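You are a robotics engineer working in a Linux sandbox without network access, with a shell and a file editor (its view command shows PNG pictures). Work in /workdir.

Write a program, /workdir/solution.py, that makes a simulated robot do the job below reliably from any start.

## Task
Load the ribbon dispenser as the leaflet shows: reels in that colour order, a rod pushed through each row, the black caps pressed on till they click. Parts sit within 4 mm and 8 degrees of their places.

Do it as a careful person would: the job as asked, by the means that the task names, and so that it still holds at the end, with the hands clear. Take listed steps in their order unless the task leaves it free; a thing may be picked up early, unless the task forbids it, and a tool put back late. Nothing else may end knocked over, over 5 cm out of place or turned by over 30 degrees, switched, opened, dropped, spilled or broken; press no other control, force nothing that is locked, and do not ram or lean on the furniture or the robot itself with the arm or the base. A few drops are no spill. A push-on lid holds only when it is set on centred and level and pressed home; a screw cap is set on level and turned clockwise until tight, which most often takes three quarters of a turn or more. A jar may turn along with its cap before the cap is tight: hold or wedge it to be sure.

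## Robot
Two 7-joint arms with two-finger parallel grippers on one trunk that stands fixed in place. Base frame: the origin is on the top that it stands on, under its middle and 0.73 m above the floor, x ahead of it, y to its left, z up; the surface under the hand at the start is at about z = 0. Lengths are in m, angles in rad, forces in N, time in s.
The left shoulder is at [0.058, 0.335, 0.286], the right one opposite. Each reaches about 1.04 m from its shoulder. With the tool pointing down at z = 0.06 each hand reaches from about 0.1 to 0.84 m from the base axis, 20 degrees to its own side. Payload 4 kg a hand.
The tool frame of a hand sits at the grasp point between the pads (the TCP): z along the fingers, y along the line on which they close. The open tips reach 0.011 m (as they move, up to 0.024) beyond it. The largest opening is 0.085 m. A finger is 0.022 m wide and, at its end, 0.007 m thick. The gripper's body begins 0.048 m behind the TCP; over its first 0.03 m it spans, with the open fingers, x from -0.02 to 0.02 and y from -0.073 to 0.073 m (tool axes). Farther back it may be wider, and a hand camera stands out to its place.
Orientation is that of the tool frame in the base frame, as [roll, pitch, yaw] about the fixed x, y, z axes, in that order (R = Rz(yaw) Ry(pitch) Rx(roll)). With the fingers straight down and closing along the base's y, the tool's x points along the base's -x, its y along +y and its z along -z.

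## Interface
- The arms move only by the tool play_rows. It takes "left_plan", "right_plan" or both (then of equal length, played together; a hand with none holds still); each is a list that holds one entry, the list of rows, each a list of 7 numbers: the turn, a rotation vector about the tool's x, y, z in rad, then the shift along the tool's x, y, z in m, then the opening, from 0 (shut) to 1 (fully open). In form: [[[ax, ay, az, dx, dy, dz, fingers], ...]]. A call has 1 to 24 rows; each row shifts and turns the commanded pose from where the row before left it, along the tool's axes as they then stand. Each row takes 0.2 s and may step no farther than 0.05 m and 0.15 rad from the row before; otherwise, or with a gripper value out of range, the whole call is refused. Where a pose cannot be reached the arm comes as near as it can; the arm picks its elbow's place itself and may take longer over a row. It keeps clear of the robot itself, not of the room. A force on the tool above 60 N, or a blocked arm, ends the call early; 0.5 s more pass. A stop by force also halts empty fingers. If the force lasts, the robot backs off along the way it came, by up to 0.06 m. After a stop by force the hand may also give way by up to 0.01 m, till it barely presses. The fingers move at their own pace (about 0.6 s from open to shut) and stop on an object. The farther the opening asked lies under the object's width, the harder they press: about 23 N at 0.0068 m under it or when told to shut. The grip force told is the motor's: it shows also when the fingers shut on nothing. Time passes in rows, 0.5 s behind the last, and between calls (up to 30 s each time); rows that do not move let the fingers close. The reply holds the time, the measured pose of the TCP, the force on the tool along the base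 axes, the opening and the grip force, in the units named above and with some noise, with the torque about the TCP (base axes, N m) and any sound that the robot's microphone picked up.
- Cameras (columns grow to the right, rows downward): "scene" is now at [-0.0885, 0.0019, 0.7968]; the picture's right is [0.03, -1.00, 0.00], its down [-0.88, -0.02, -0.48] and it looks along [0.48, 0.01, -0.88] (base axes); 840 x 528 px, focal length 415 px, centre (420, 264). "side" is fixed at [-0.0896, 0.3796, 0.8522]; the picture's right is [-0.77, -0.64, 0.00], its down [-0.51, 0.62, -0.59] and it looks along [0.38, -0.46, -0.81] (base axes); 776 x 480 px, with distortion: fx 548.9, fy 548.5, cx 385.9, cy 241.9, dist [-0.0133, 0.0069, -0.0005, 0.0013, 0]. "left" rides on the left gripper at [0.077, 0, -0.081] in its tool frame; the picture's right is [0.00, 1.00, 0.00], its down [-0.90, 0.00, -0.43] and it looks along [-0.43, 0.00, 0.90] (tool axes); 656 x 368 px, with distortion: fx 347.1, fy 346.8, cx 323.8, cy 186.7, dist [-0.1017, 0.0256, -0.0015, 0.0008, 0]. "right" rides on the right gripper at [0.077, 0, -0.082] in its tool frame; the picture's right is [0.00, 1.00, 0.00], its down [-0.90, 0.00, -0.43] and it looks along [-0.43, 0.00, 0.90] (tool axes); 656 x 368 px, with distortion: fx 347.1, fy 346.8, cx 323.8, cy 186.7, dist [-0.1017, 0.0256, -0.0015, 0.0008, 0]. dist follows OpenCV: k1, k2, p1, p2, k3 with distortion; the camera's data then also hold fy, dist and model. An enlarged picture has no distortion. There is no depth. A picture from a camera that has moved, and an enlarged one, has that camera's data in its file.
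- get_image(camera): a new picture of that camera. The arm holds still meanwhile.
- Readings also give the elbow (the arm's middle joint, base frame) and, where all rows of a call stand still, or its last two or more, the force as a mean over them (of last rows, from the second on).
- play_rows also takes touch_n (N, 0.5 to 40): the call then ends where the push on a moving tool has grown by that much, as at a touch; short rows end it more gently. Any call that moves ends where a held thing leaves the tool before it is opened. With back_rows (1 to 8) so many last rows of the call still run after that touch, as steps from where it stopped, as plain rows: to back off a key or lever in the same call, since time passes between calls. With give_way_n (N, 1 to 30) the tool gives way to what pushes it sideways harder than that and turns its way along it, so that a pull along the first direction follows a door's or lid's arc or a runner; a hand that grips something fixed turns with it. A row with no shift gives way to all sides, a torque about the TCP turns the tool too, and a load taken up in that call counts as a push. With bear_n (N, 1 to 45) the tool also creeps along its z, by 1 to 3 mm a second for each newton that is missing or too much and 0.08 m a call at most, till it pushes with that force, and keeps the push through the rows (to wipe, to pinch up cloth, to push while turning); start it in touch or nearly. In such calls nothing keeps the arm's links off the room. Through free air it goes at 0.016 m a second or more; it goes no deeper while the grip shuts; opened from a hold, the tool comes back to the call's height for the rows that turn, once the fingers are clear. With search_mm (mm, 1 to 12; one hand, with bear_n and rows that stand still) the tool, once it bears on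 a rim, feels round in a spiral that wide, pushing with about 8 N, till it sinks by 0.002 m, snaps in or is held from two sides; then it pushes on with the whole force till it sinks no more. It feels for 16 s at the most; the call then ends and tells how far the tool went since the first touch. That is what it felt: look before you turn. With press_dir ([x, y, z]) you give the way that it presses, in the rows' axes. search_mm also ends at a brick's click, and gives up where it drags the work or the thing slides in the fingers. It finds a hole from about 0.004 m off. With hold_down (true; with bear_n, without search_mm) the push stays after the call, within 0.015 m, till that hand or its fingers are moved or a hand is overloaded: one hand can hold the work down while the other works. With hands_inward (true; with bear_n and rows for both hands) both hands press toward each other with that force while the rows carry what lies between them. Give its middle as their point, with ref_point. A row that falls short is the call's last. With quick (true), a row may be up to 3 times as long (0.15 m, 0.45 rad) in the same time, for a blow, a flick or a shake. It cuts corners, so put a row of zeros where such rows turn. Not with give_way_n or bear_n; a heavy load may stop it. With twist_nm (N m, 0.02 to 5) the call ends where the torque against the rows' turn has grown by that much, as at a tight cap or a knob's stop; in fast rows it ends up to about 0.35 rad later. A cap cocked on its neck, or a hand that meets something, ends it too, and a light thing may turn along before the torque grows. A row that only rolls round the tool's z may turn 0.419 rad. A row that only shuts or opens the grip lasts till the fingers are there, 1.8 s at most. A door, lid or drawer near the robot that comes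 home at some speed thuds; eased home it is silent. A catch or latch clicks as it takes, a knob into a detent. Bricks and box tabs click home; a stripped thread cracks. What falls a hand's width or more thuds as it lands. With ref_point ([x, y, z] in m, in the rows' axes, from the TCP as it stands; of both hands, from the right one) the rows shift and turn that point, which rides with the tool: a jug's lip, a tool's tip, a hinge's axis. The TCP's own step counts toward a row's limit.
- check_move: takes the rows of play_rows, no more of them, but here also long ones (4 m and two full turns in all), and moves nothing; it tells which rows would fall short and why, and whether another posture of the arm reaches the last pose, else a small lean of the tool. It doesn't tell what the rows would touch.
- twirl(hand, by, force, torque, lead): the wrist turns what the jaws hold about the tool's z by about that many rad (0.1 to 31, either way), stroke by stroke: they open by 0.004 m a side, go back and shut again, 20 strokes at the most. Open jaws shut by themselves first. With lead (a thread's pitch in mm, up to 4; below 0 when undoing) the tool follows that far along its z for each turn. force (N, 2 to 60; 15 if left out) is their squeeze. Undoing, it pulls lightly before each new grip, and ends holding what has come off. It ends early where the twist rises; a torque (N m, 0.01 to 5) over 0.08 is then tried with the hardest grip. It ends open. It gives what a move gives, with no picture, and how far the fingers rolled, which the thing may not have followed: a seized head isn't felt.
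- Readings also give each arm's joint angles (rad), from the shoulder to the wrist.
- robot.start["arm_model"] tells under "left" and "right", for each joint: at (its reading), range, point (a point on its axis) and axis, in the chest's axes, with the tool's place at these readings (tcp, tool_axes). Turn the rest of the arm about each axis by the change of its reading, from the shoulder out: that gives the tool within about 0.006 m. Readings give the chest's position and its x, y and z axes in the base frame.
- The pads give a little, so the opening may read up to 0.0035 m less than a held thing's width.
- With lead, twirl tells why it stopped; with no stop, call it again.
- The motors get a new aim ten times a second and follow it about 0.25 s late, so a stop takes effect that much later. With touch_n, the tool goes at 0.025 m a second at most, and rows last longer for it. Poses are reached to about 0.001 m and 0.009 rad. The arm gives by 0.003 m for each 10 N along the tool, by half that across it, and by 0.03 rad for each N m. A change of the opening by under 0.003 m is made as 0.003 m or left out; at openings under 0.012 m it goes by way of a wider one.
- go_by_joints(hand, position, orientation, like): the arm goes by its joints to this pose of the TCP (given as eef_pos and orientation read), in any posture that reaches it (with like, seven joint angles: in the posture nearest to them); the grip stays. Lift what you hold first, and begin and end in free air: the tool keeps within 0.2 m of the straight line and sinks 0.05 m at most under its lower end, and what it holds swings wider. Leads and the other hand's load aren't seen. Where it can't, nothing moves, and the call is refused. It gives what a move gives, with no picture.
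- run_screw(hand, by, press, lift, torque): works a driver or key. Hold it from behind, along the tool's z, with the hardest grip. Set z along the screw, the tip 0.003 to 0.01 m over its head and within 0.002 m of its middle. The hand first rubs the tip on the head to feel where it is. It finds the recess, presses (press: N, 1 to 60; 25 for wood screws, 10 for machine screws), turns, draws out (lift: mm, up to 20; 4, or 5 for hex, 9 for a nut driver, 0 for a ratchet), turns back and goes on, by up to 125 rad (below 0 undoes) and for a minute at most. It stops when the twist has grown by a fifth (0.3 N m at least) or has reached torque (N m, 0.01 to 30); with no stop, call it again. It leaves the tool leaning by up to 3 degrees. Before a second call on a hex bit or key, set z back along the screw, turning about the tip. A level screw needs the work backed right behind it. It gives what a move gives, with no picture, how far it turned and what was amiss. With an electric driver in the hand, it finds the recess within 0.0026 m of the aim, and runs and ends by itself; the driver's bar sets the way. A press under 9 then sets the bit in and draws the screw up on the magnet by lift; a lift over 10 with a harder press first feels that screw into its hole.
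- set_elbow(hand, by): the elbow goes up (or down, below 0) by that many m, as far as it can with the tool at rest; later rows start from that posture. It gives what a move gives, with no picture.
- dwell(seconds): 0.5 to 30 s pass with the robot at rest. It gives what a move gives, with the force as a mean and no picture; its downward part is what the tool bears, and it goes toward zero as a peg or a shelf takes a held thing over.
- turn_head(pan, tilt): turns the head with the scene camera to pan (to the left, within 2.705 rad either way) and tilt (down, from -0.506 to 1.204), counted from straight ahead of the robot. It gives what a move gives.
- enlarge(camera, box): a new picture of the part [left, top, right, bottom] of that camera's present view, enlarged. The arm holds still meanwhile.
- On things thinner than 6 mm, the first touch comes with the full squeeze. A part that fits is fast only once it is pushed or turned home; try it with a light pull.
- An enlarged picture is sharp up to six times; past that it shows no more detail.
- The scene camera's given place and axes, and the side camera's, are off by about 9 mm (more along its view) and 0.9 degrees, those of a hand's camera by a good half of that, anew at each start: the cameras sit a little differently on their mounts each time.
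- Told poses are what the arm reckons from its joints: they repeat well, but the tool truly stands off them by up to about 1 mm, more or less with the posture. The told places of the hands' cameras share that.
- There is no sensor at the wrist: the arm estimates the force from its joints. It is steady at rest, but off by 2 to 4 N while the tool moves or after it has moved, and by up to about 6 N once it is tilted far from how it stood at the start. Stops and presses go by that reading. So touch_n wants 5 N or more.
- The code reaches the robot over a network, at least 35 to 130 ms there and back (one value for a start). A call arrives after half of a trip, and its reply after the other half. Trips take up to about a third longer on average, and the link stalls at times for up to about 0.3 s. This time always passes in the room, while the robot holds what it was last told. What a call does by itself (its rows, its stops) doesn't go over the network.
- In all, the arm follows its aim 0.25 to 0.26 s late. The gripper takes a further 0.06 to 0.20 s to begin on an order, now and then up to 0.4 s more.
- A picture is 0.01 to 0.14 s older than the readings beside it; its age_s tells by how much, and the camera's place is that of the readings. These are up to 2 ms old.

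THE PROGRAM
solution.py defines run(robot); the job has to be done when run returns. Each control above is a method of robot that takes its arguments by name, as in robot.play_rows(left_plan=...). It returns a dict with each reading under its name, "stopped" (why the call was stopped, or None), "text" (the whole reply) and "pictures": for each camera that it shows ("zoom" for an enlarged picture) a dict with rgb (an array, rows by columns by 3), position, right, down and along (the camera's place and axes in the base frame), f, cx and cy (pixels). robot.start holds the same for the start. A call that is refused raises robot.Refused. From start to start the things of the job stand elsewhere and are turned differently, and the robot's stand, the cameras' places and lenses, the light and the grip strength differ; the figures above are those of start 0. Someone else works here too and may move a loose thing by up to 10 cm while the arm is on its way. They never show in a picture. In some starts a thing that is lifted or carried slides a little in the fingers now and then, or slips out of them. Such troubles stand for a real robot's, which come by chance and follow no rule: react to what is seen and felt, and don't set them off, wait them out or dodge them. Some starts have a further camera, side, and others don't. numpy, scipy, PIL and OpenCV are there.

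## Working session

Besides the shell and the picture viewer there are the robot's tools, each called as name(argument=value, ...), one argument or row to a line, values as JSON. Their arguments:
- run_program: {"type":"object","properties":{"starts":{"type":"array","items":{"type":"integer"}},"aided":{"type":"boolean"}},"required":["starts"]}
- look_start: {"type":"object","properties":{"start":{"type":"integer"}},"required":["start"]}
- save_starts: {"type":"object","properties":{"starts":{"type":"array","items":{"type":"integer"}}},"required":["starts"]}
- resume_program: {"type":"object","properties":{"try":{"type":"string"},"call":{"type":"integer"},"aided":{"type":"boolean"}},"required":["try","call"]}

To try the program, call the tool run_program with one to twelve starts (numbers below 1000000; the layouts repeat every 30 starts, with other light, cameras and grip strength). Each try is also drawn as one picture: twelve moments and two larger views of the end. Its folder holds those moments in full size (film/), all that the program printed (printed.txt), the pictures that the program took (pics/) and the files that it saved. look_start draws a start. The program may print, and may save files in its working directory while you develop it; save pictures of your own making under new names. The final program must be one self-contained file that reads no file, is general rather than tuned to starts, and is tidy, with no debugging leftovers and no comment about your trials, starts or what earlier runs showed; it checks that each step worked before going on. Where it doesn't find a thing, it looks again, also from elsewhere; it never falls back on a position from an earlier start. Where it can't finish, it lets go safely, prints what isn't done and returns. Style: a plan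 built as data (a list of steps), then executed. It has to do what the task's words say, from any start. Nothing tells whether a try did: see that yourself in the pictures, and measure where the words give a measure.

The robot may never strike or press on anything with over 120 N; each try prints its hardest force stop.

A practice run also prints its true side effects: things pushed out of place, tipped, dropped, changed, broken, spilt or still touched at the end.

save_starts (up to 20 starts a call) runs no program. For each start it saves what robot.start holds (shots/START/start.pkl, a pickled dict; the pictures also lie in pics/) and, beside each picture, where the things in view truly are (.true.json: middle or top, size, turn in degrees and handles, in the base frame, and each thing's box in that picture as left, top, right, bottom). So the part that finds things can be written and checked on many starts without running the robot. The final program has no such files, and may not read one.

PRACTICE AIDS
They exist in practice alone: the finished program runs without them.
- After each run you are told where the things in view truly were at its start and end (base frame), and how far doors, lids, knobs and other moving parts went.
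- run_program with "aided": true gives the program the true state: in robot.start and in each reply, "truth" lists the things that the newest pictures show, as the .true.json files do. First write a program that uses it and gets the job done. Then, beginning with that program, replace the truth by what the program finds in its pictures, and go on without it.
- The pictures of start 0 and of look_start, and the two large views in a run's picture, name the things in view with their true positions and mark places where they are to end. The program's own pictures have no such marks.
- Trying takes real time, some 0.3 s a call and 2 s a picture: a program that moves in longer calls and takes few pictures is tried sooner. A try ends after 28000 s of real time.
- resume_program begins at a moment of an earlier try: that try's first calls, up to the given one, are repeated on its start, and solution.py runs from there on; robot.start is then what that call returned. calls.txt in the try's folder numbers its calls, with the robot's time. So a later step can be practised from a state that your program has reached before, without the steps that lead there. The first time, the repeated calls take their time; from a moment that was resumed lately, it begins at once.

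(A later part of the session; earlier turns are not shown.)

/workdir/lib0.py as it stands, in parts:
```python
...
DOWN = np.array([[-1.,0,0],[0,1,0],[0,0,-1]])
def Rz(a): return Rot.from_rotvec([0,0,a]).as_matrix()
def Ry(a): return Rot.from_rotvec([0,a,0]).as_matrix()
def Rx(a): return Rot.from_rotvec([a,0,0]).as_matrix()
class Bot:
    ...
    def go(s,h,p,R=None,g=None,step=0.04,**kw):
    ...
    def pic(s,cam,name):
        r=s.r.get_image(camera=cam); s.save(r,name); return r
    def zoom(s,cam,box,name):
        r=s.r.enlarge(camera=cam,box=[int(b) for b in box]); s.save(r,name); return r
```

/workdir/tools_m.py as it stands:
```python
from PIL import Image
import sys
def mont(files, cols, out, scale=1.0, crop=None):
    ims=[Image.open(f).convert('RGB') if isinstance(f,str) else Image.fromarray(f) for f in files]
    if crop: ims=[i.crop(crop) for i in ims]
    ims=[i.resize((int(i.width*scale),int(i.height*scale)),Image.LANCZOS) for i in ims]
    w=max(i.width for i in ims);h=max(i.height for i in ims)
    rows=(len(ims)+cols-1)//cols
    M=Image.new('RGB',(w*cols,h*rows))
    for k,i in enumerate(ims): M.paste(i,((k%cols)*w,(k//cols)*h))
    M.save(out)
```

View /workdir/v/a.png

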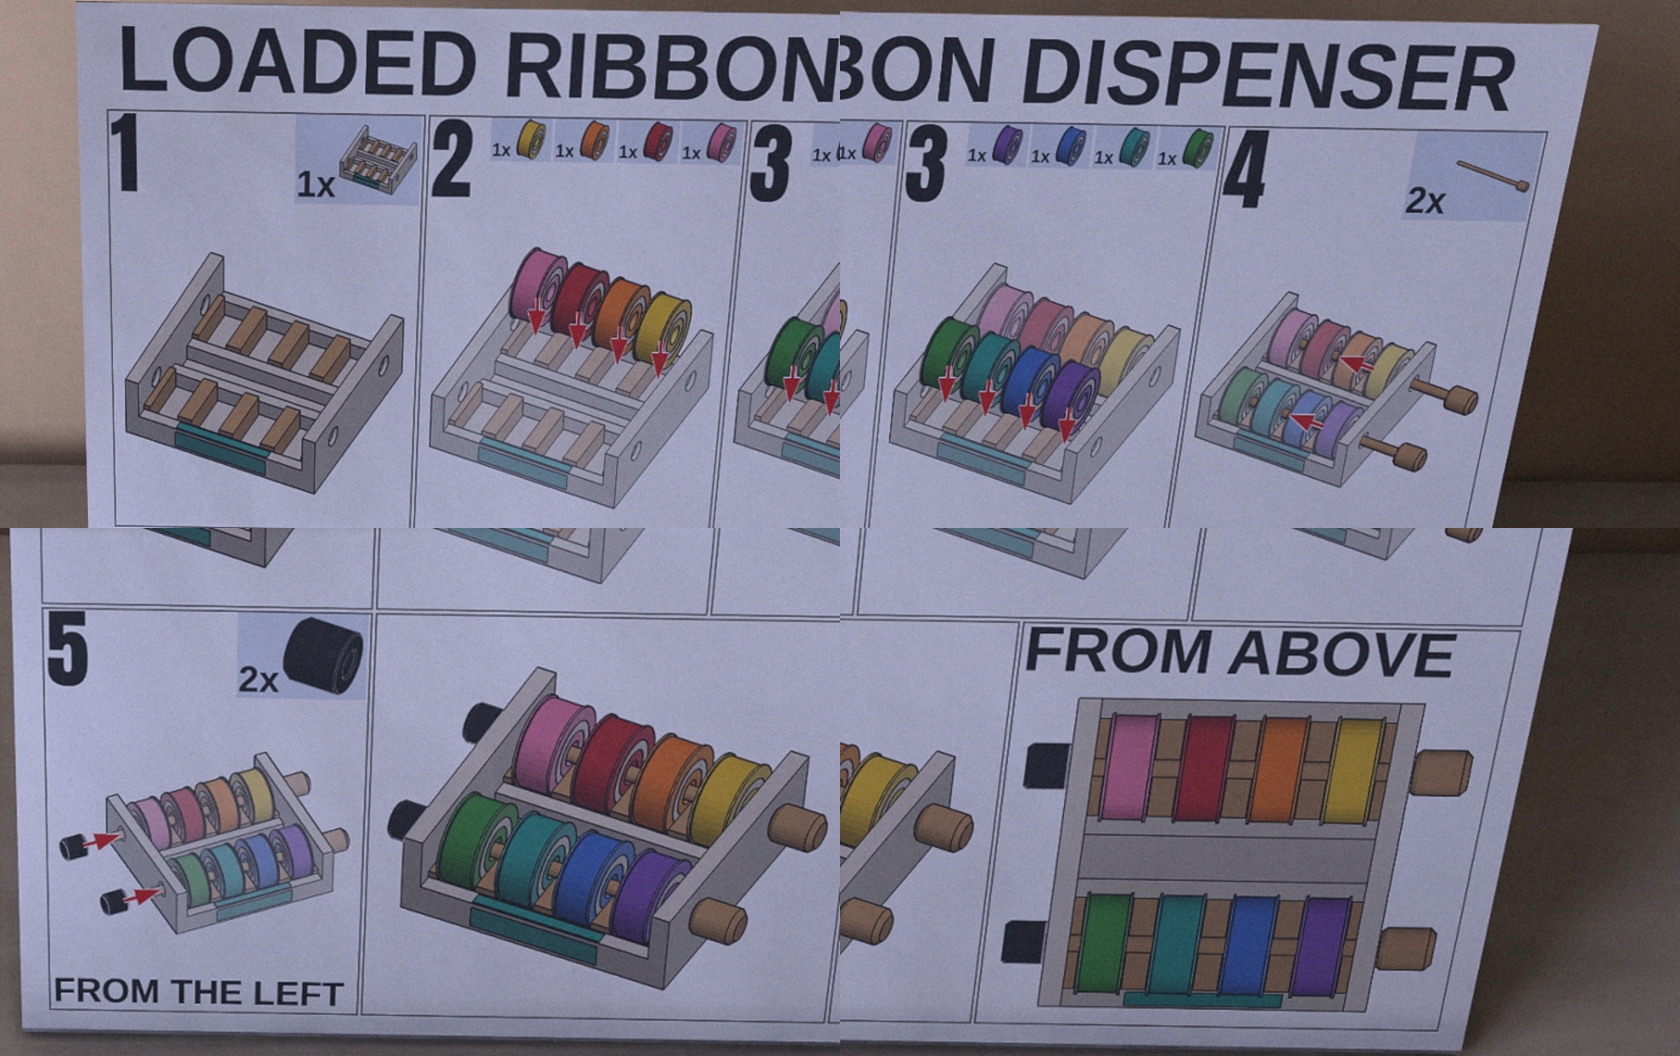

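View /workdir/v/b.png

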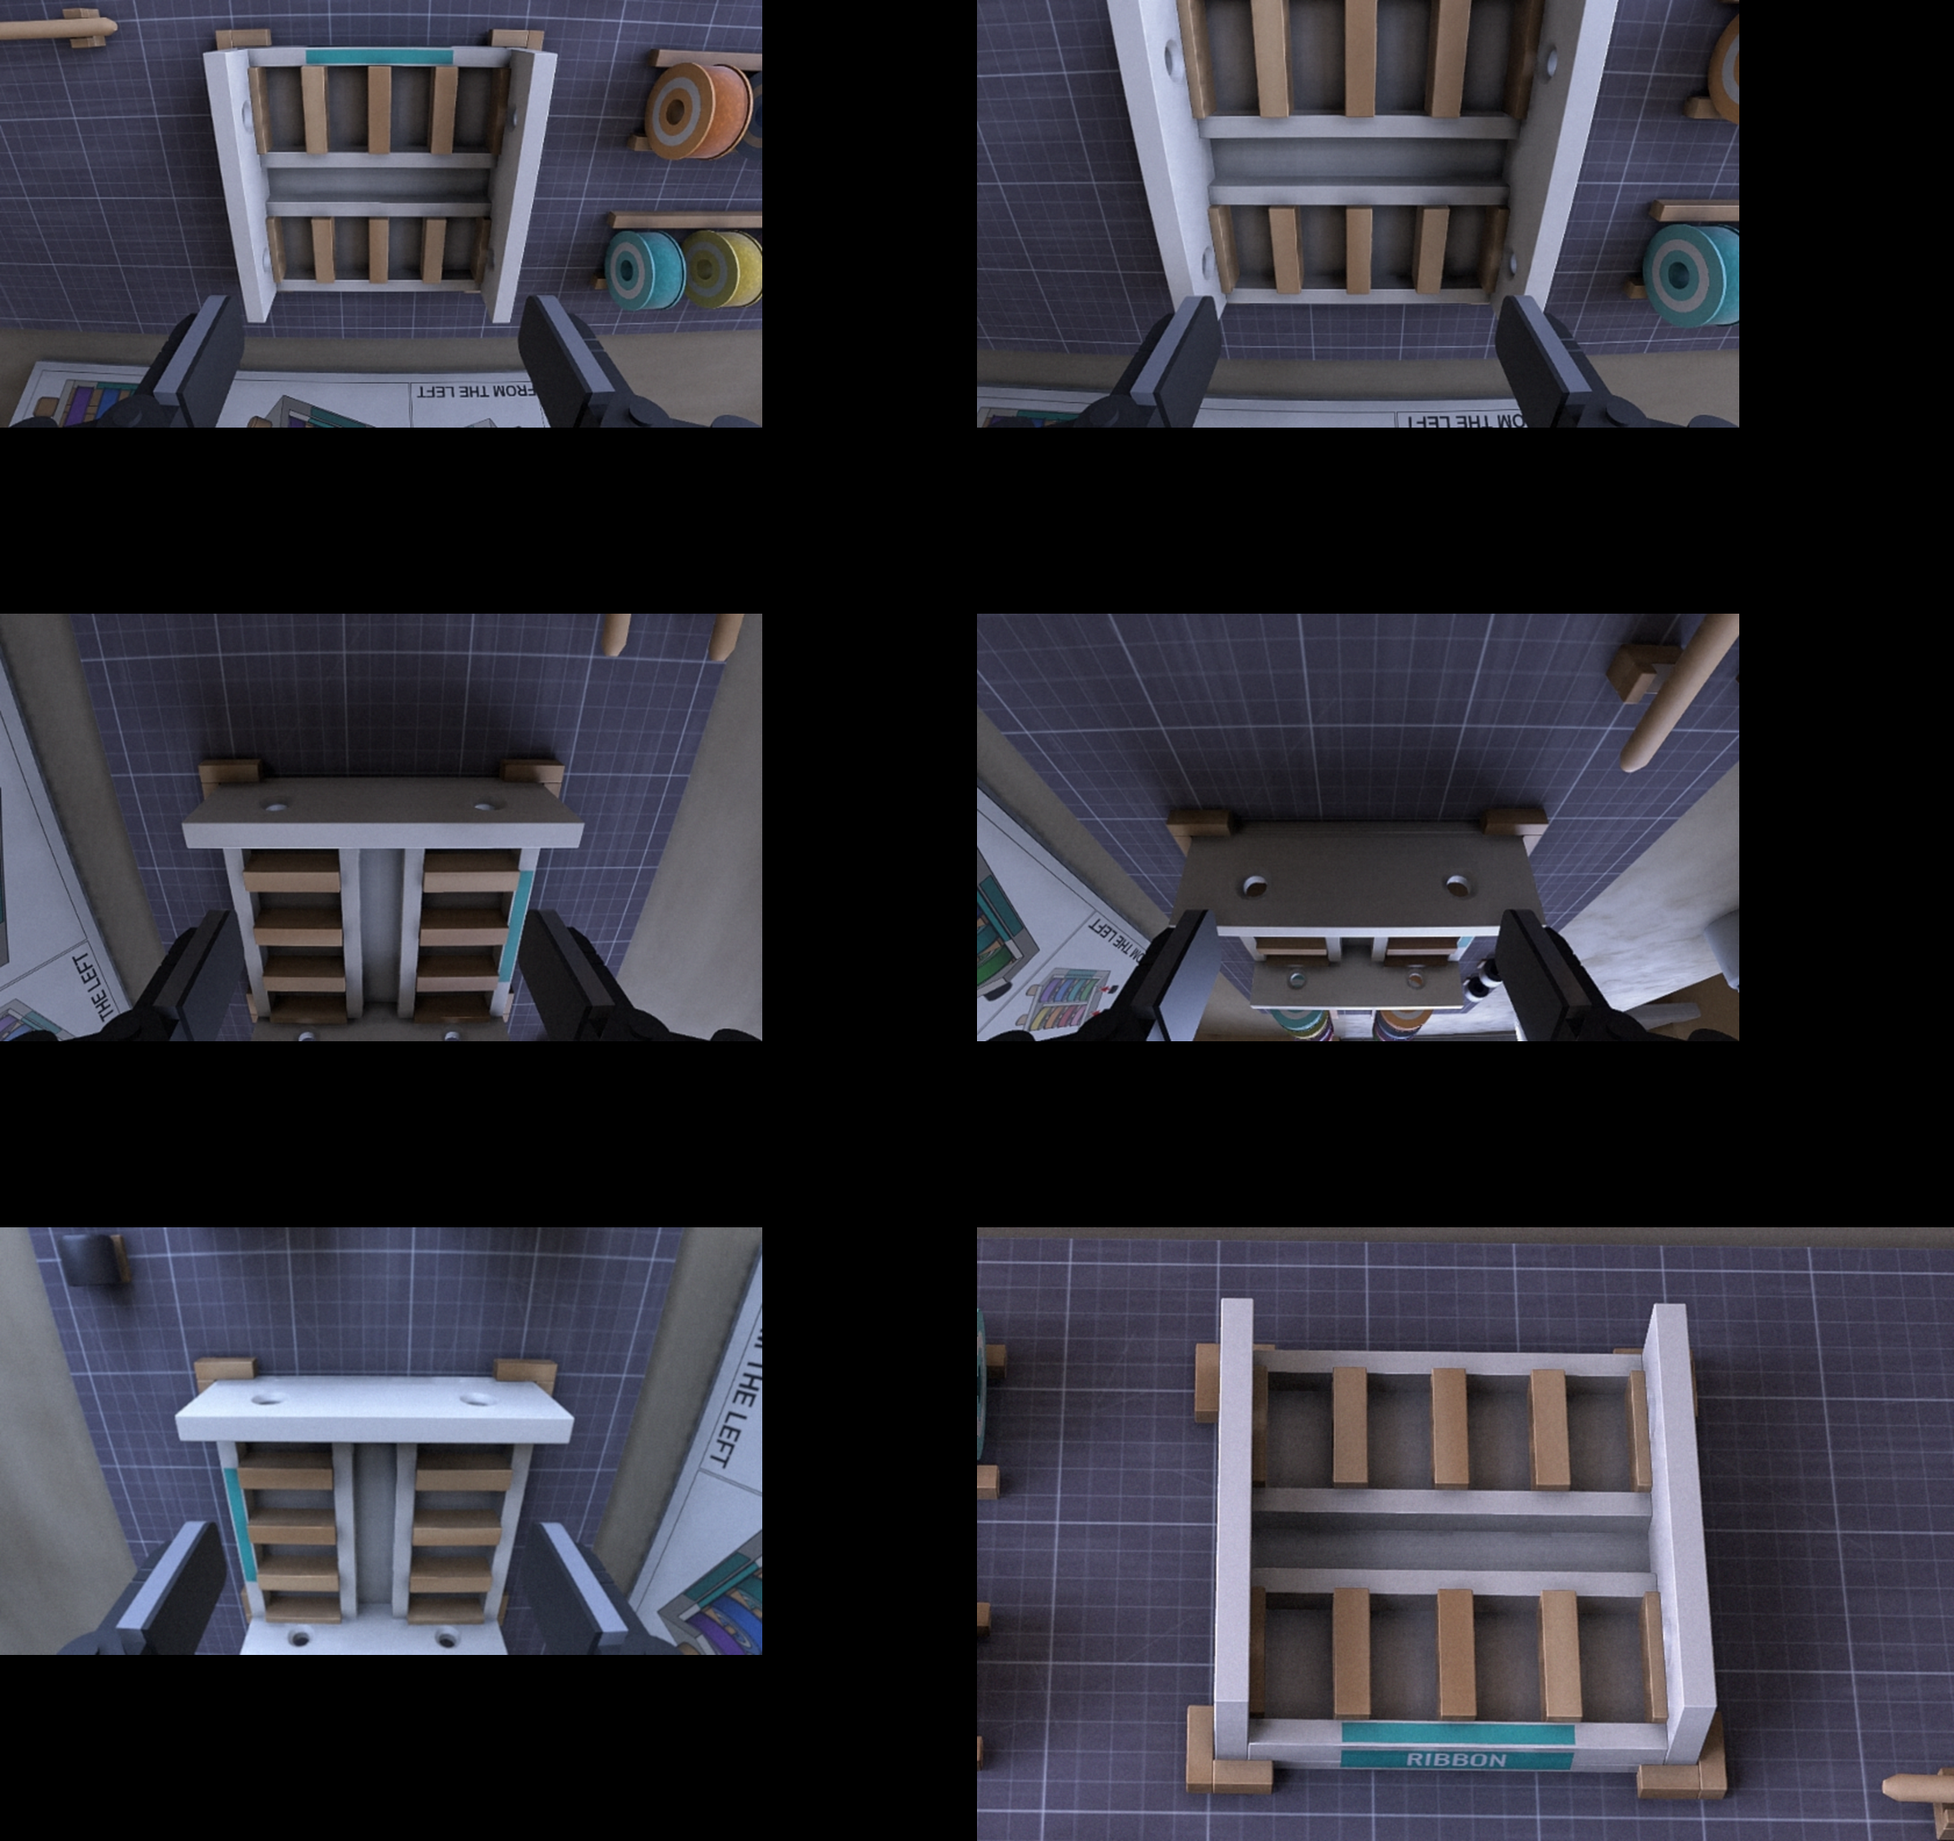

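View /workdir/v/c.png

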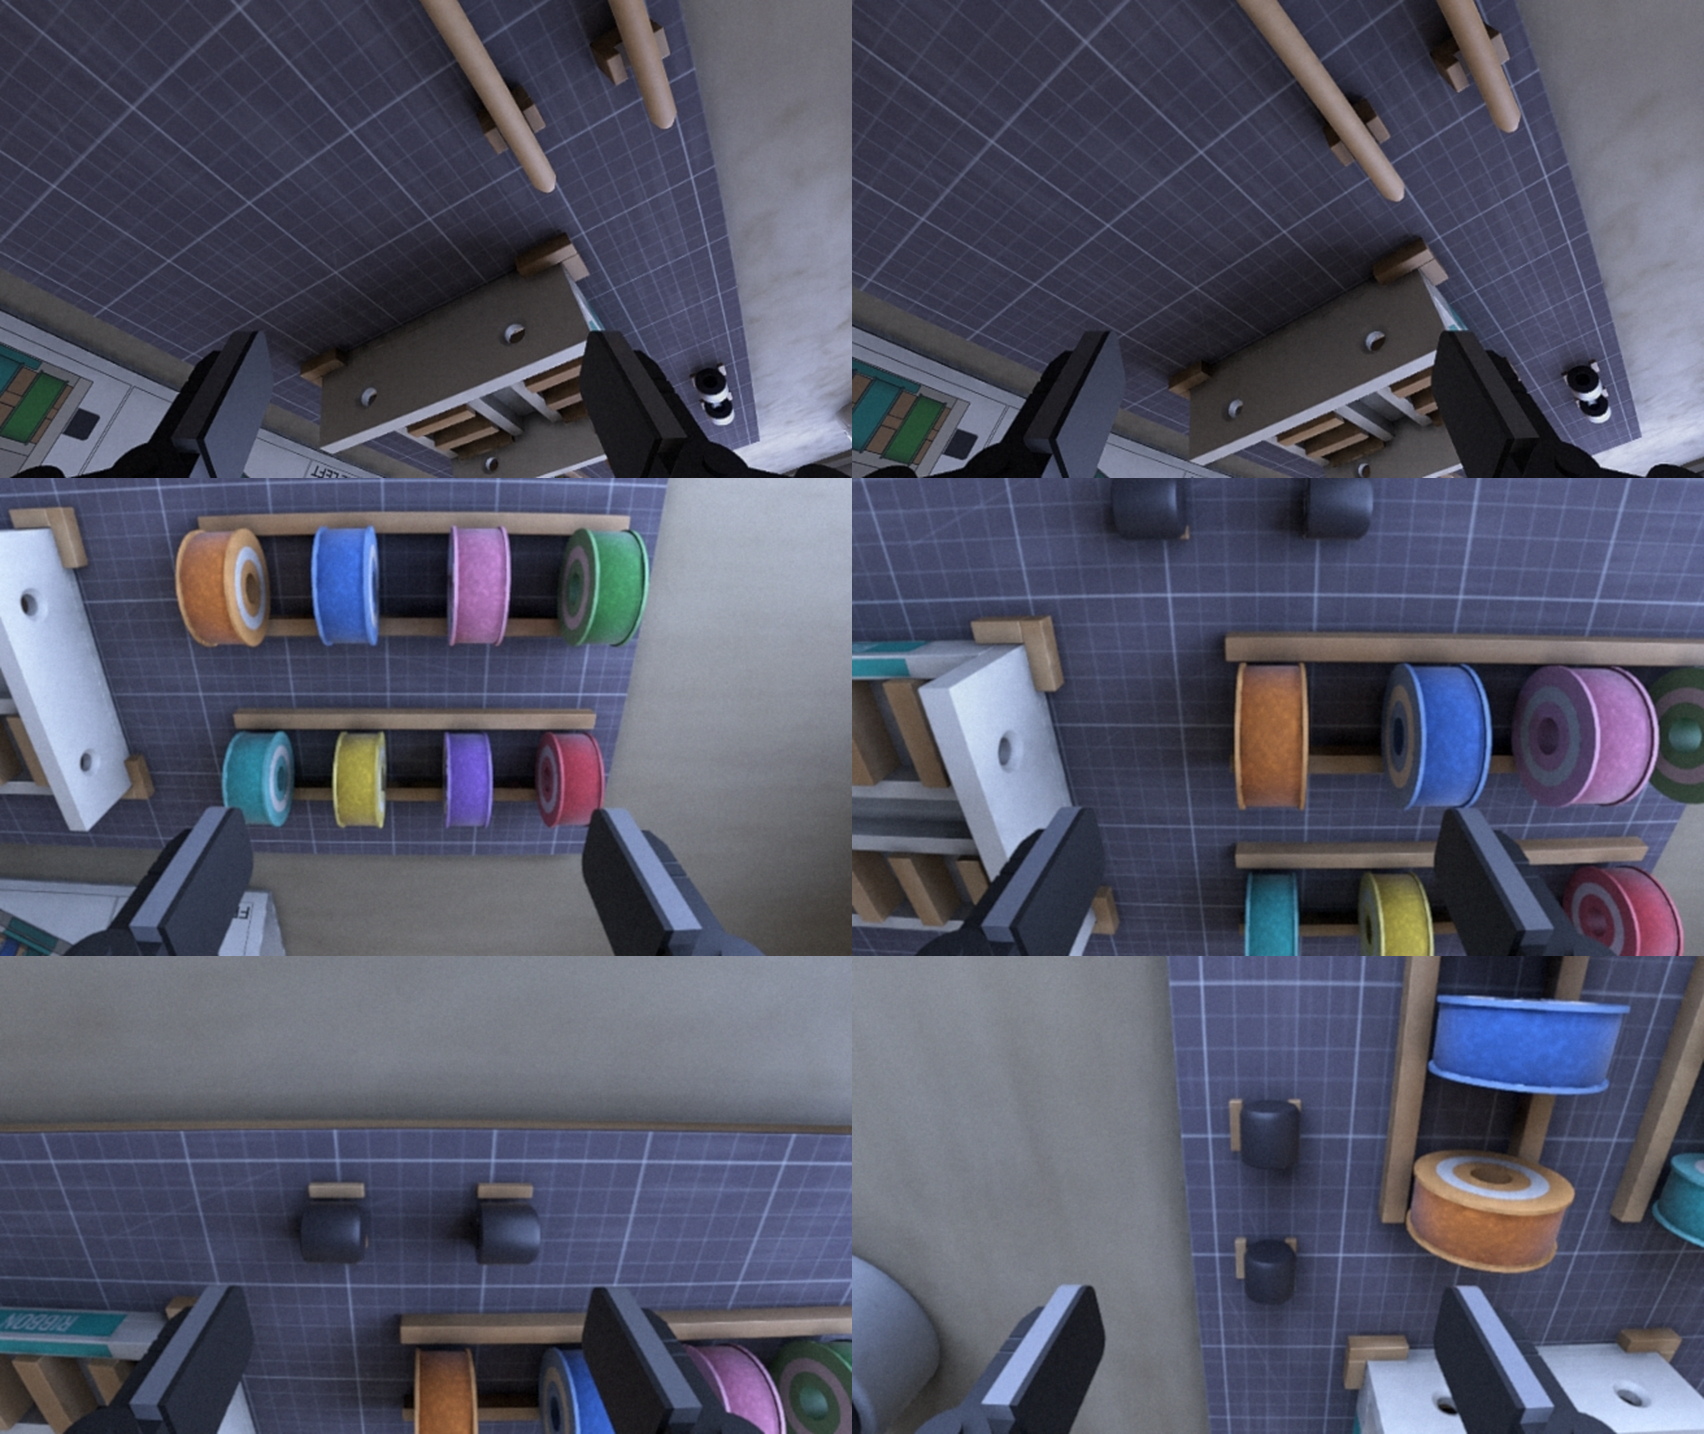

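```bash
cd /workdir; cat lib0.py > solution.py; cat >> solution.py <<'E'
def run(robot):
    b=Bot(robot)
    T={}
    for t in robot.start['truth']: T.setdefault(t['name'],[]).append(t)
    D=np.array(T['ribbon dispenser'][0]['centre'])
    A=Rz(np.pi/2)@DOWN; B=Rz(-np.pi/2)@DOWN
    r=b.go('right',[0.36,D[1]-0.3,0.25],DOWN)
    b.go('left',[D[0]+0.03,D[1],0.15],DOWN)
    for i in range(3):
        b.last=robot.play_rows(left_plan=[[[0,0,0,0,0,0,1]]]); print(b.last['left_eef_pos'],b.last['left_orientation'])
    for i in range(4): b.go('left',[D[0]+0.03,D[1],0.15],DOWN)
    for i in range(6):
        b.last=robot.play_rows(left_plan=[[[0,0,0,0,0.0003,0,1]]]); print(b.last['left_eef_pos'],b.last['left_orientation'])
    for i in range(6):
        b.last=robot.play_rows(left_plan=[[[0,0,0,0,-0.0003,0,1]]]); print(b.last['left_eef_pos'],b.last['left_orientation'])
    def shot(h,n,z=False):
        b.pic(h,n)
        if z:
            b.zoom(h,[164,60,492,244],n+'z')
    shot('left','a0',1)
    b.go('left',[D[0]+0.03,D[1]+0.06,0.12],DOWN); shot('left','a1')
    b.go('left',[D[0]+0.03,D[1]-0.06,0.12],DOWN); shot('left','a2')
    b.go('left',[D[0],D[1]+0.02,0.13],A); shot('left','a3',1)
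    b.go('left',[D[0],D[1]-0.04,0.11],A); shot('left','a4',1)
    b.go('left',[D[0]+0.04,D[1]+0.02,0.11],A); shot('left','a5')
    b.go('left',[D[0]-0.04,D[1]+0.02,0.11],A); shot('left','a6')
    b.go('left',[D[0],D[1]+0.16,0.11],A); shot('left','a7')
    b.go('left',[D[0]-0.113,D[1]+0.11,0.07],A); shot('left','c1',1)
    b.go('left',[D[0]-0.113,D[1]+0.11,0.05],Rx(0.5)@A); shot('left','c2',1)
    b.go('left',[D[0]-0.02,D[1]+0.2,0.15],A); shot('left','k1')
    b.go('left',[D[0]+0.02,D[1]+0.35,0.25],DOWN)
    b.go('right',[D[0]+0.03,D[1],0.15],DOWN); shot('right','b0')
    b.go('right',[D[0],D[1]-0.02,0.13],B); shot('right','b1',1)
    b.go('right',[D[0],D[1]+0.04,0.11],B); shot('right','b2',1)
    b.go('right',[D[0]+0.04,D[1]-0.05,0.11],B); shot('right','b3')
    b.go('right',[D[0]-0.103,D[1]-0.22,0.16],Ry(0.3)@B); shot('right','r1',1)
    b.go('right',[D[0]-0.103,D[1]-0.28,0.08],Ry(0.4)@B); shot('right','r2',1)
    b.go('right',[D[0]-0.103,D[1]-0.18,0.07],Ry(0.4)@B); shot('right','r3',1)
    b.zoom('scene',[500,280,620,350],'s1')
    b.zoom('side',[420,150,540,240],'s2')
    b.zoom('side',[290,190,430,290],'s3')
    print(robot.check_move(right_plan=[[[0,0,0,0,0,0.0,1],[0,0,2,0,0,0,1],[0,0.3,0,0.1,0.2,0,1]]]))
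E
```

```text
(no output)
```

run_program(
  starts=[0],
  aided=true,
)

```text
start 0: the program ran to its end; ended at 56 s after 71 calls; force stops 0; side effects: none; picture: runs/005_start0/film.png
truly, at the start (base frame, m): green ribbon reel middle [0.292, 0.246, 0.036], turned 0.0 degrees; teal ribbon reel middle [0.387, 0.09, 0.036], turned 0.0 degrees; blue ribbon reel middle [0.292, 0.142, 0.036], turned 0.0 degrees; purple ribbon reel middle [0.387, 0.194, 0.036], turned 0.0 degrees; wooden rod middle [0.253, -0.287, 0.027], turned -157.0 degrees; pink ribbon reel middle [0.292, 0.194, 0.036], turned 0.0 degrees; red ribbon reel middle [0.387, 0.246, 0.036], turned 0.0 degrees; orange ribbon reel middle [0.292, 0.09, 0.036], turned 0.0 degrees; yellow ribbon reel middle [0.387, 0.142, 0.036], turned 0.0 degrees; wooden rod middle [0.211, -0.288, 0.027], turned -157.0 degrees; black end cap middle [0.222, 0.054, 0.022], turned 0.0 degrees; black end cap middle [0.222, 0.109, 0.022], turned 0.0 degrees; ribbon leaflet middle [0.599, -0.146, 0.133], turned -90.0 degrees; ribbon dispenser middle [0.335, -0.07, 0.036], turned -90.0 degrees; ribbon work board middle [0.325, -0.07, 0.013], turned -90.0 degrees
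truly, at the end (base frame, m): green ribbon reel middle [0.292, 0.246, 0.036], turned 0.0 degrees; teal ribbon reel middle [0.387, 0.09, 0.036], turned 0.0 degrees; blue ribbon reel middle [0.292, 0.142, 0.036], turned 0.0 degrees; purple ribbon reel middle [0.387, 0.194, 0.036], turned 0.0 degrees; wooden rod middle [0.253, -0.287, 0.027], turned -157.0 degrees; pink ribbon reel middle [0.292, 0.194, 0.036], turned 0.0 degrees; red ribbon reel middle [0.387, 0.246, 0.036], turned 0.0 degrees; orange ribbon reel middle [0.292, 0.09, 0.036], turned 0.0 degrees; yellow ribbon reel middle [0.387, 0.142, 0.036], turned 0.0 degrees; wooden rod middle [0.211, -0.288, 0.027], turned -157.0 degrees; black end cap middle [0.222, 0.054, 0.022], turned 0.0 degrees; black end cap middle [0.222, 0.109, 0.022], turned 0.0 degrees; ribbon dispenser middle [0.335, -0.07, 0.036], turned -90.0 degrees; ribbon work board middle [0.325, -0.07, 0.013], turned -90.0 degrees; ribbon leaflet middle [0.599, -0.146, 0.133], turned -90.0 degrees
06, -0.374, 2.327, 0.25, 0.763, 1.344] []
right go [ 0.232 -0.25   0.07 ] err [ 1.4 -1.5 -0.1] [-0.004  0.002  0.003] F [-0.4, 0.2, 0.9] w 0.0853 t 55.3 q [-0.073, 0.564, -0.445, 2.297, 0.152, 0.717, 1.086] []
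{'stopped': None, 'text': 'every row is in reach', 'every row is in reach': '', 'truth': [{'name': 'green ribbon reel', 'centre': [0.292, 0.246, 0.036], 'size': [0.048, 0.048, 0.02], 'yaw': 0.0, 'tilt': 90, 'foot_top_z': [0.01, 0.062]}, {'name': 'teal ribbon reel', 'centre': [0.387, 0.09, 0.036], 'size': [0.048, 0.048, 0.02], 'yaw': 0.0, 'tilt': 90, 'foot_top_z': [0.01, 0.062]}, {'name': 'blue ribbon reel', 'centre': [0.292, 0.142, 0.036], 'size': [0.048, 0.048, 0.02], 'yaw': 0.0, 'tilt': 90, 'foot_top_z': [0.01, 0.062]}, {'name': 'purple ribbon reel', 'centre': [0.387, 0.194, 0.036], 'size': [0.048, 0.048, 0.02], 'yaw': 0.0, 'tilt': 90, 'foot_top_z': [0.01, 0.062]}, {'name': 'wooden rod', 'centre': [0.253, -0.287, 0.027], 'size': [0.02, 0.02, 0.183], 'yaw': -157.0, 'tilt': 87, 'foot_top_z': [0.011, 0.043]}, {'name': 'pink ribbon reel', 'centre': [0.292, 0.194, 0.036], 'size': [0.048, 0.048, 0.02], 'yaw': 0.0, 'tilt': 90, 'foot_top_z': [0.01, 0.062]}, {'name': 'red ribbon reel', 'centre': [0.387, 0.246, 0.036], 'size': [0.048, 0.048, 0.02], 'yaw': 0.0, 'tilt': 90, 'foot_top_z': [0.01, 0.062]}, {'name': 'orange ribbon reel', 'centre': [0.292, 0.09, 0.036], 'size': [0.048, 0.048, 0.02], 'yaw': 0.0, 'tilt': 90, 'foot_top_z': [0.01, 0.062]}, {'name': 'yellow ribbon reel', 'centre': [0.387, 0.142, 0.036], 'size': [0.048, 0.048, 0.02], 'yaw': 0.0, 'tilt': 90, 'foot_top_z': [0.01, 0.062]}, {'name': 'wooden rod', 'centre': [0.211, -0.288, 0.027], 'size': [0.02, 0.02, 0.183], 'yaw': -157.0, 'tilt': 87, 'foot_top_z': [0.011, 0.043]}, {'name': 'black end cap', 'centre': [0.222, 0.054, 0.022], 'size': [0.02, 0.019, 0.018], 'yaw': 0.0, 'tilt': 90, 'foot_top_z': [0.01, 0.033]}, {'name': 'black end cap', 'centre': [0.222, 0.109, 0.022], 'size': [0.02, 0.019, 0.018], 'yaw': 0.0, 'tilt':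 90, 'foot_top_z': [0.01, 0.033]}, {'name': 'ribbon dispenser', 'centre': [0.335, -0.07, 0.036], 'size': [0.146, 0.14, 0.048], 'yaw': -90.0, 'tilt': 0, 'foot_top_z': [0.012, 0.06]}, {'name': 'ribbon work board', 'centre': [0.325, -0.07, 0.013], 'size': [0.7, 0.27, 0.026], 'yaw': -90.0, 'tilt': 0, 'foot_top_z': [0.0, 0.026]}, {'name': 'ribbon leaflet', 'centre': [0.599, -0.146, 0.133], 'size': [0.42, 0.193, 0.265], 'yaw': -90.0, 'tilt': 0, 'foot_top_z': [0.0, 0.265]}], 'pictures': {}}
```

```bash
cd /workdir; d=$(ls -d runs/* | tail -1); echo $d; cut -c1-260 $d/printed.txt; ls $d/pics/*.png | tr '\n' ' '
```

```text
runs/005_start0
right go [ 0.36 -0.37  0.25] err [0. 0. 0.] [0.002 0.    0.002] F [1.0, 0.9, -0.1] w 0.0853 t 3.0 q [-1.166, 0.188, -1.168, 1.972, 0.192, 1.101, 3.061] []
left go [ 0.365 -0.07   0.15 ] err [0.6 1.  0.5] [ 0.001  0.001 -0.   ] F [0.9, -0.8, 1.2] w 0.0853 t 6.3 q [0.536, 0.702, -0.641, 1.525, 0.454, 1.066, 1.857] []
[0.3643, -0.0704, 0.1505] [3.141, -0.001, -3.142]
[0.3644, -0.0703, 0.1503] [3.141, -0.001, -3.142]
[0.3644, -0.0703, 0.1504] [3.141, -0.001, -3.142]
left go [ 0.365 -0.07   0.15 ] err [ 0.7  1.  -0.6] [ 0.001  0.001 -0.   ] F [0.4, 0.1, 0.3] w 0.0853 t 10.2 q [0.538, 0.703, -0.639, 1.527, 0.456, 1.065, 1.855] []
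left go [ 0.365 -0.07   0.15 ] err [-0.7 -0.3  0.2] [ 0.001  0.001 -0.   ] F [1.1, 0.2, 1.0] w 0.0853 t 10.9 q [0.541, 0.703, -0.641, 1.525, 0.454, 1.066, 1.854] []
left go [ 0.365 -0.07   0.15 ] err [ 0.5 -0.1  0. ] [-0.001 -0.007 -0.001] F [0.8, -0.5, 1.8] w 0.0853 t 11.7 q [0.545, 0.7, -0.635, 1.529, 0.461, 1.061, 1.848] []
left go [ 0.365 -0.07   0.15 ] err [-0.6 -0.2  0.3] [-0.001  0.002  0.001] F [1.3, 0.7, 2.4] w 0.0853 t 12.5 q [0.539, 0.703, -0.641, 1.525, 0.454, 1.066, 1.854] []
[0.3645, -0.0701, 0.1502] [-3.141, -0.002, -3.141]
[0.3645, -0.0701, 0.1502] [-3.141, -0.002, -3.141]
[0.3644, -0.069, 0.1502] [-3.141, -0.002, -3.141]
[0.3644, -0.0691, 0.1503] [-3.141, -0.002, -3.141]
[0.3644, -0.0691, 0.1503] [-3.141, -0.002, -3.141]
[0.3644, -0.0681, 0.1501] [-3.141, -0.002, -3.141]
[0.3644, -0.0682, 0.1502] [-3.141, -0.002, -3.141]
[0.3644, -0.0693, 0.1502] [-3.141, -0.002, -3.141]
[0.3644, -0.0692, 0.1502] [-3.141, -0.002, -3.141]
[0.3644, -0.0692, 0.1503] [-3.141, -0.002, -3.141]
[0.3644, -0.0702, 0.1502] [-3.141, -0.002, -3.141]
[0.3643, -0.0701, 0.1501] [-3.141, -0.002, -3.141]
left go [ 0.365 -0.01   0.12 ] err [0.4 0.1 0.4] [-0.002  0.002  0.001] F [1.0, -0.5, 1.2] w 0.0853 t 23.1 q [0.424, 0.661, -0.639, 1.73, 0.48, 0.909, 1.88] []
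left go [ 0.365 -0.13   0.12 ] err [ 0.1 -0.2 -0.5] [ 0.004  0.004 -0.001] F [0.5, 0.4, 0.6] w 0.0853 t 24.5 q [0.665, 0.838, -0.606, 1.361, 0.494, 1.1, 1.801] []
left go [ 0.335 -0.05   0.13 ] err [-0.3  0.6  0.4] [-0.002 -0.004  0.002] F [-0.8, -0.3, 1.7] w 0.0853 t 27.6 q [0.805, 0.579, -0.209, 1.693, 0.15, 0.881, 0.496] []
left go [ 0.335 -0.11   0.11 ] err [ 0.4 -0.5 -0.6] [ 0.004 -0.002 -0.002] F [0.0, 1.3, 0.9] w 0.0853 t 28.7 q [0.894, 0.709, -0.197, 1.52, 0.164, 0.93, 0.429] []
left go [ 0.375 -0.05   0.11 ] err [-0.9  0.1  0.1] [-0.005 -0.002 -0.002] F [0.6, 0.0, -0.3] w 0.0853 t 29.8 q [0.742, 0.656, -0.211, 1.627, 0.166, 0.873, 0.557] []
left go [ 0.295 -0.05   0.11 ] err [1.1 0.2 0. ] [-0.002 -0.004  0.002] F [-0.4, 0.3, 1.1] w 0.0853 t 30.9 q [0.866, 0.576, -0.216, 1.791, 0.168, 0.789, 0.403] []
left go [0.335 0.09  0.11 ] err [-0.3  0.3 -0.2] [ 0.     0.009 -0.   ] F [1.1, 1.3, 2.5] w 0.0853 t 32.3 q [0.524, 0.445, -0.246, 2.049, 0.159, 0.67, 0.7] []
left go [0.222 0.04  0.07 ] err [-0.6 -0.2 -0.5] [0.005 0.001 0.002] F [1.4, -0.3, 1.3] w 0.0853 t 34.0 q [0.927, 0.485, -0.176, 2.197, 0.185, 0.476, 0.321] []
left go [0.222 0.04  0.05 ] err [ 0.5 -0.5  0.2] [-0.003 -0.003 -0.002] F [1.4, 0.1, 0.5] w 0.0853 t 35.5 q [1.166, 0.782, -0.073, 1.784, 0.246, 1.066, 0.168] []
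left go [0.315 0.13  0.15 ] err [0.1 0.  0.7] [-0.002 -0.005 -0.   ] F [1.9, 1.6, 0.0] w 0.0853 t 37.3 q [0.522, 0.274, -0.171, 2.129, 0.07, 0.74, 0.834] []
left go [0.355 0.28  0.25 ] err [ 0.4 -0.4 -1. ] [ 0.002  0.003 -0.002] F [0.1, -0.5, 1.4] w 0.0853 t 40.4 q [-0.051, 0.063, -0.229, 1.998, 0.017, 1.087, 2.958] []
right go [ 0.365 -0.07   0.15 ] err [ 1.4 -0.4  0. ] [0.    0.    0.002] F [0.2, 0.2, 1.1] w 0.0853 t 43.4 q [0.105, 0.578, -0.871, 1.874, 0.541, 0.944, 1.916] []
right go [ 0.335 -0.09   0.13 ] err [-0.9  0.1 -0.2] [ 0.     0.001 -0.004] F [0.3, -0.1, 0.9] w 0.0853 t 46.4 q [0.382, 0.426, -0.44, 2.026, 0.264, 0.744, 0.581] []
right go [ 0.335 -0.03   0.11 ] err [ 0.4  0.4 -0.7] [-0.003  0.    -0.002] F [0.6, -1.3, 0.9] w 0.0853 t 47.5 q [0.538, 0.541, -0.408, 1.911, 0.305, 0.752, 0.45] []
right go [ 0.375 -0.12   0.11 ] err [-0.5  1.1  0.3] [ 0.002 -0.001  0.   ] F [1.4, -0.4, -0.7] w 0.0853 t 49.8 q [0.276, 0.49, -0.422, 2.007, 0.302, 0.703, 0.684] []
right go [ 0.232 -0.29   0.16 ] err [-0.3 -1.1 -0.6] [ 0.003 -0.004  0.005] F [2.0, 0.8, 2.4] w 0.0853 t 51.7 q [-0.312, 0.201, -0.522, 2.29, 0.044, 0.967, 1.332] []
right go [ 0.232 -0.35   0.08 ] err [-0.6  0.3 -0.4] [ 0.003  0.004 -0.005] F [1.7, 1.9, 1.7] w 0.0853 t 53.1 q [-0.363, 0.506, -0.374, 2.327, 0.25, 0.763, 1.344] []
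right go [ 0.232 -0.25   0.07 ] err [ 1.4 -1.5 -0.1] [-0.004  0.002  0.003] F [-0.4, 0.2, 0.9] w 0.0853 t 55.3 q [-0.073, 0.564, -0.445, 2.297, 0.152, 0.717, 1.086] []
{'stopped': None, 'text': 'every row is in reach', 'every row is in reach': '', 'truth': [{'name': 'green ribbon reel', 'centre': [0.292, 0.246, 0.036], 'size': [0.048, 0.048, 0.02], 'yaw': 0.0, 'tilt': 90, 'foot_top_z': [0.01, 0.062]}, {'name': 'teal ribbon r
runs/005_start0/pics/000_left.png runs/005_start0/pics/000_right.png runs/005_start0/pics/000_scene.png runs/005_start0/pics/000_side.png runs/005_start0/pics/025_left.png runs/005_start0/pics/026_zoom.png runs/005_start0/pics/029_left.png runs/005_start0/pics/031_left.png runs/005_start0/pics/033_left.png runs/005_start0/pics/034_zoom.png runs/005_start0/pics/037_left.png runs/005_start0/pics/038_zoom.png runs/005_start0/pics/040_left.png runs/005_start0/pics/042_left.png runs/005_start0/pics/044_left.png runs/005_start0/pics/047_left.png runs/005_start0/pics/048_zoom.png runs/005_start0/pics/050_left.png runs/005_start0/pics/051_zoom.png runs/005_start0/pics/053_left.png runs/005_start0/pics/057_right.png runs/005_start0/pics/060_right.png runs/005_start0/pics/061_zoom.png runs/005_start0/pics/063_right.png runs/005_start0/pics/064_zoom.png runs/005_start0/pics/066_right.png runs/005_start0/pics/069_right.png runs/005_start0/pics/070_zoom.png runs/005_start0/pics/072_right.png runs/005_start0/pics/073_zoom.png runs/005_start0/pics/075_right.png runs/005_start0/pics/076_zoom.png runs/005_start0/pics/077_zoom.png runs/005_start0/pics/078_zoom.png runs/005_start0/pics/079_zoom.png 
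```

```bash
cd /workdir; python3 -c "
from tools_m import *
p='runs/005_start0/pics/'
mont([p+x+'.png' for x in ('026_zoom','034_zoom','038_zoom','061_zoom','064_zoom','079_zoom')],2,'v/a.png',1.2)
mont([p+x+'.png' for x in ('048_zoom','051_zoom','069_right','073_zoom','075_right','076_zoom','077_zoom','078_zoom')],2,'v/b.png',1.0)
"; cat runs/005_start0/pics/026_zoom.json
```

```text
{"position": [0.2881, -0.0688, 0.2325], "right": [0.0005, 1.0, -0.0005], "down": [0.9039, -0.0002, 0.4279], "along": [0.4279, -0.0008, -0.9039], "f": 670.6, "cx": 319.7, "cy": 256.0, "age_s": 0.126}
```

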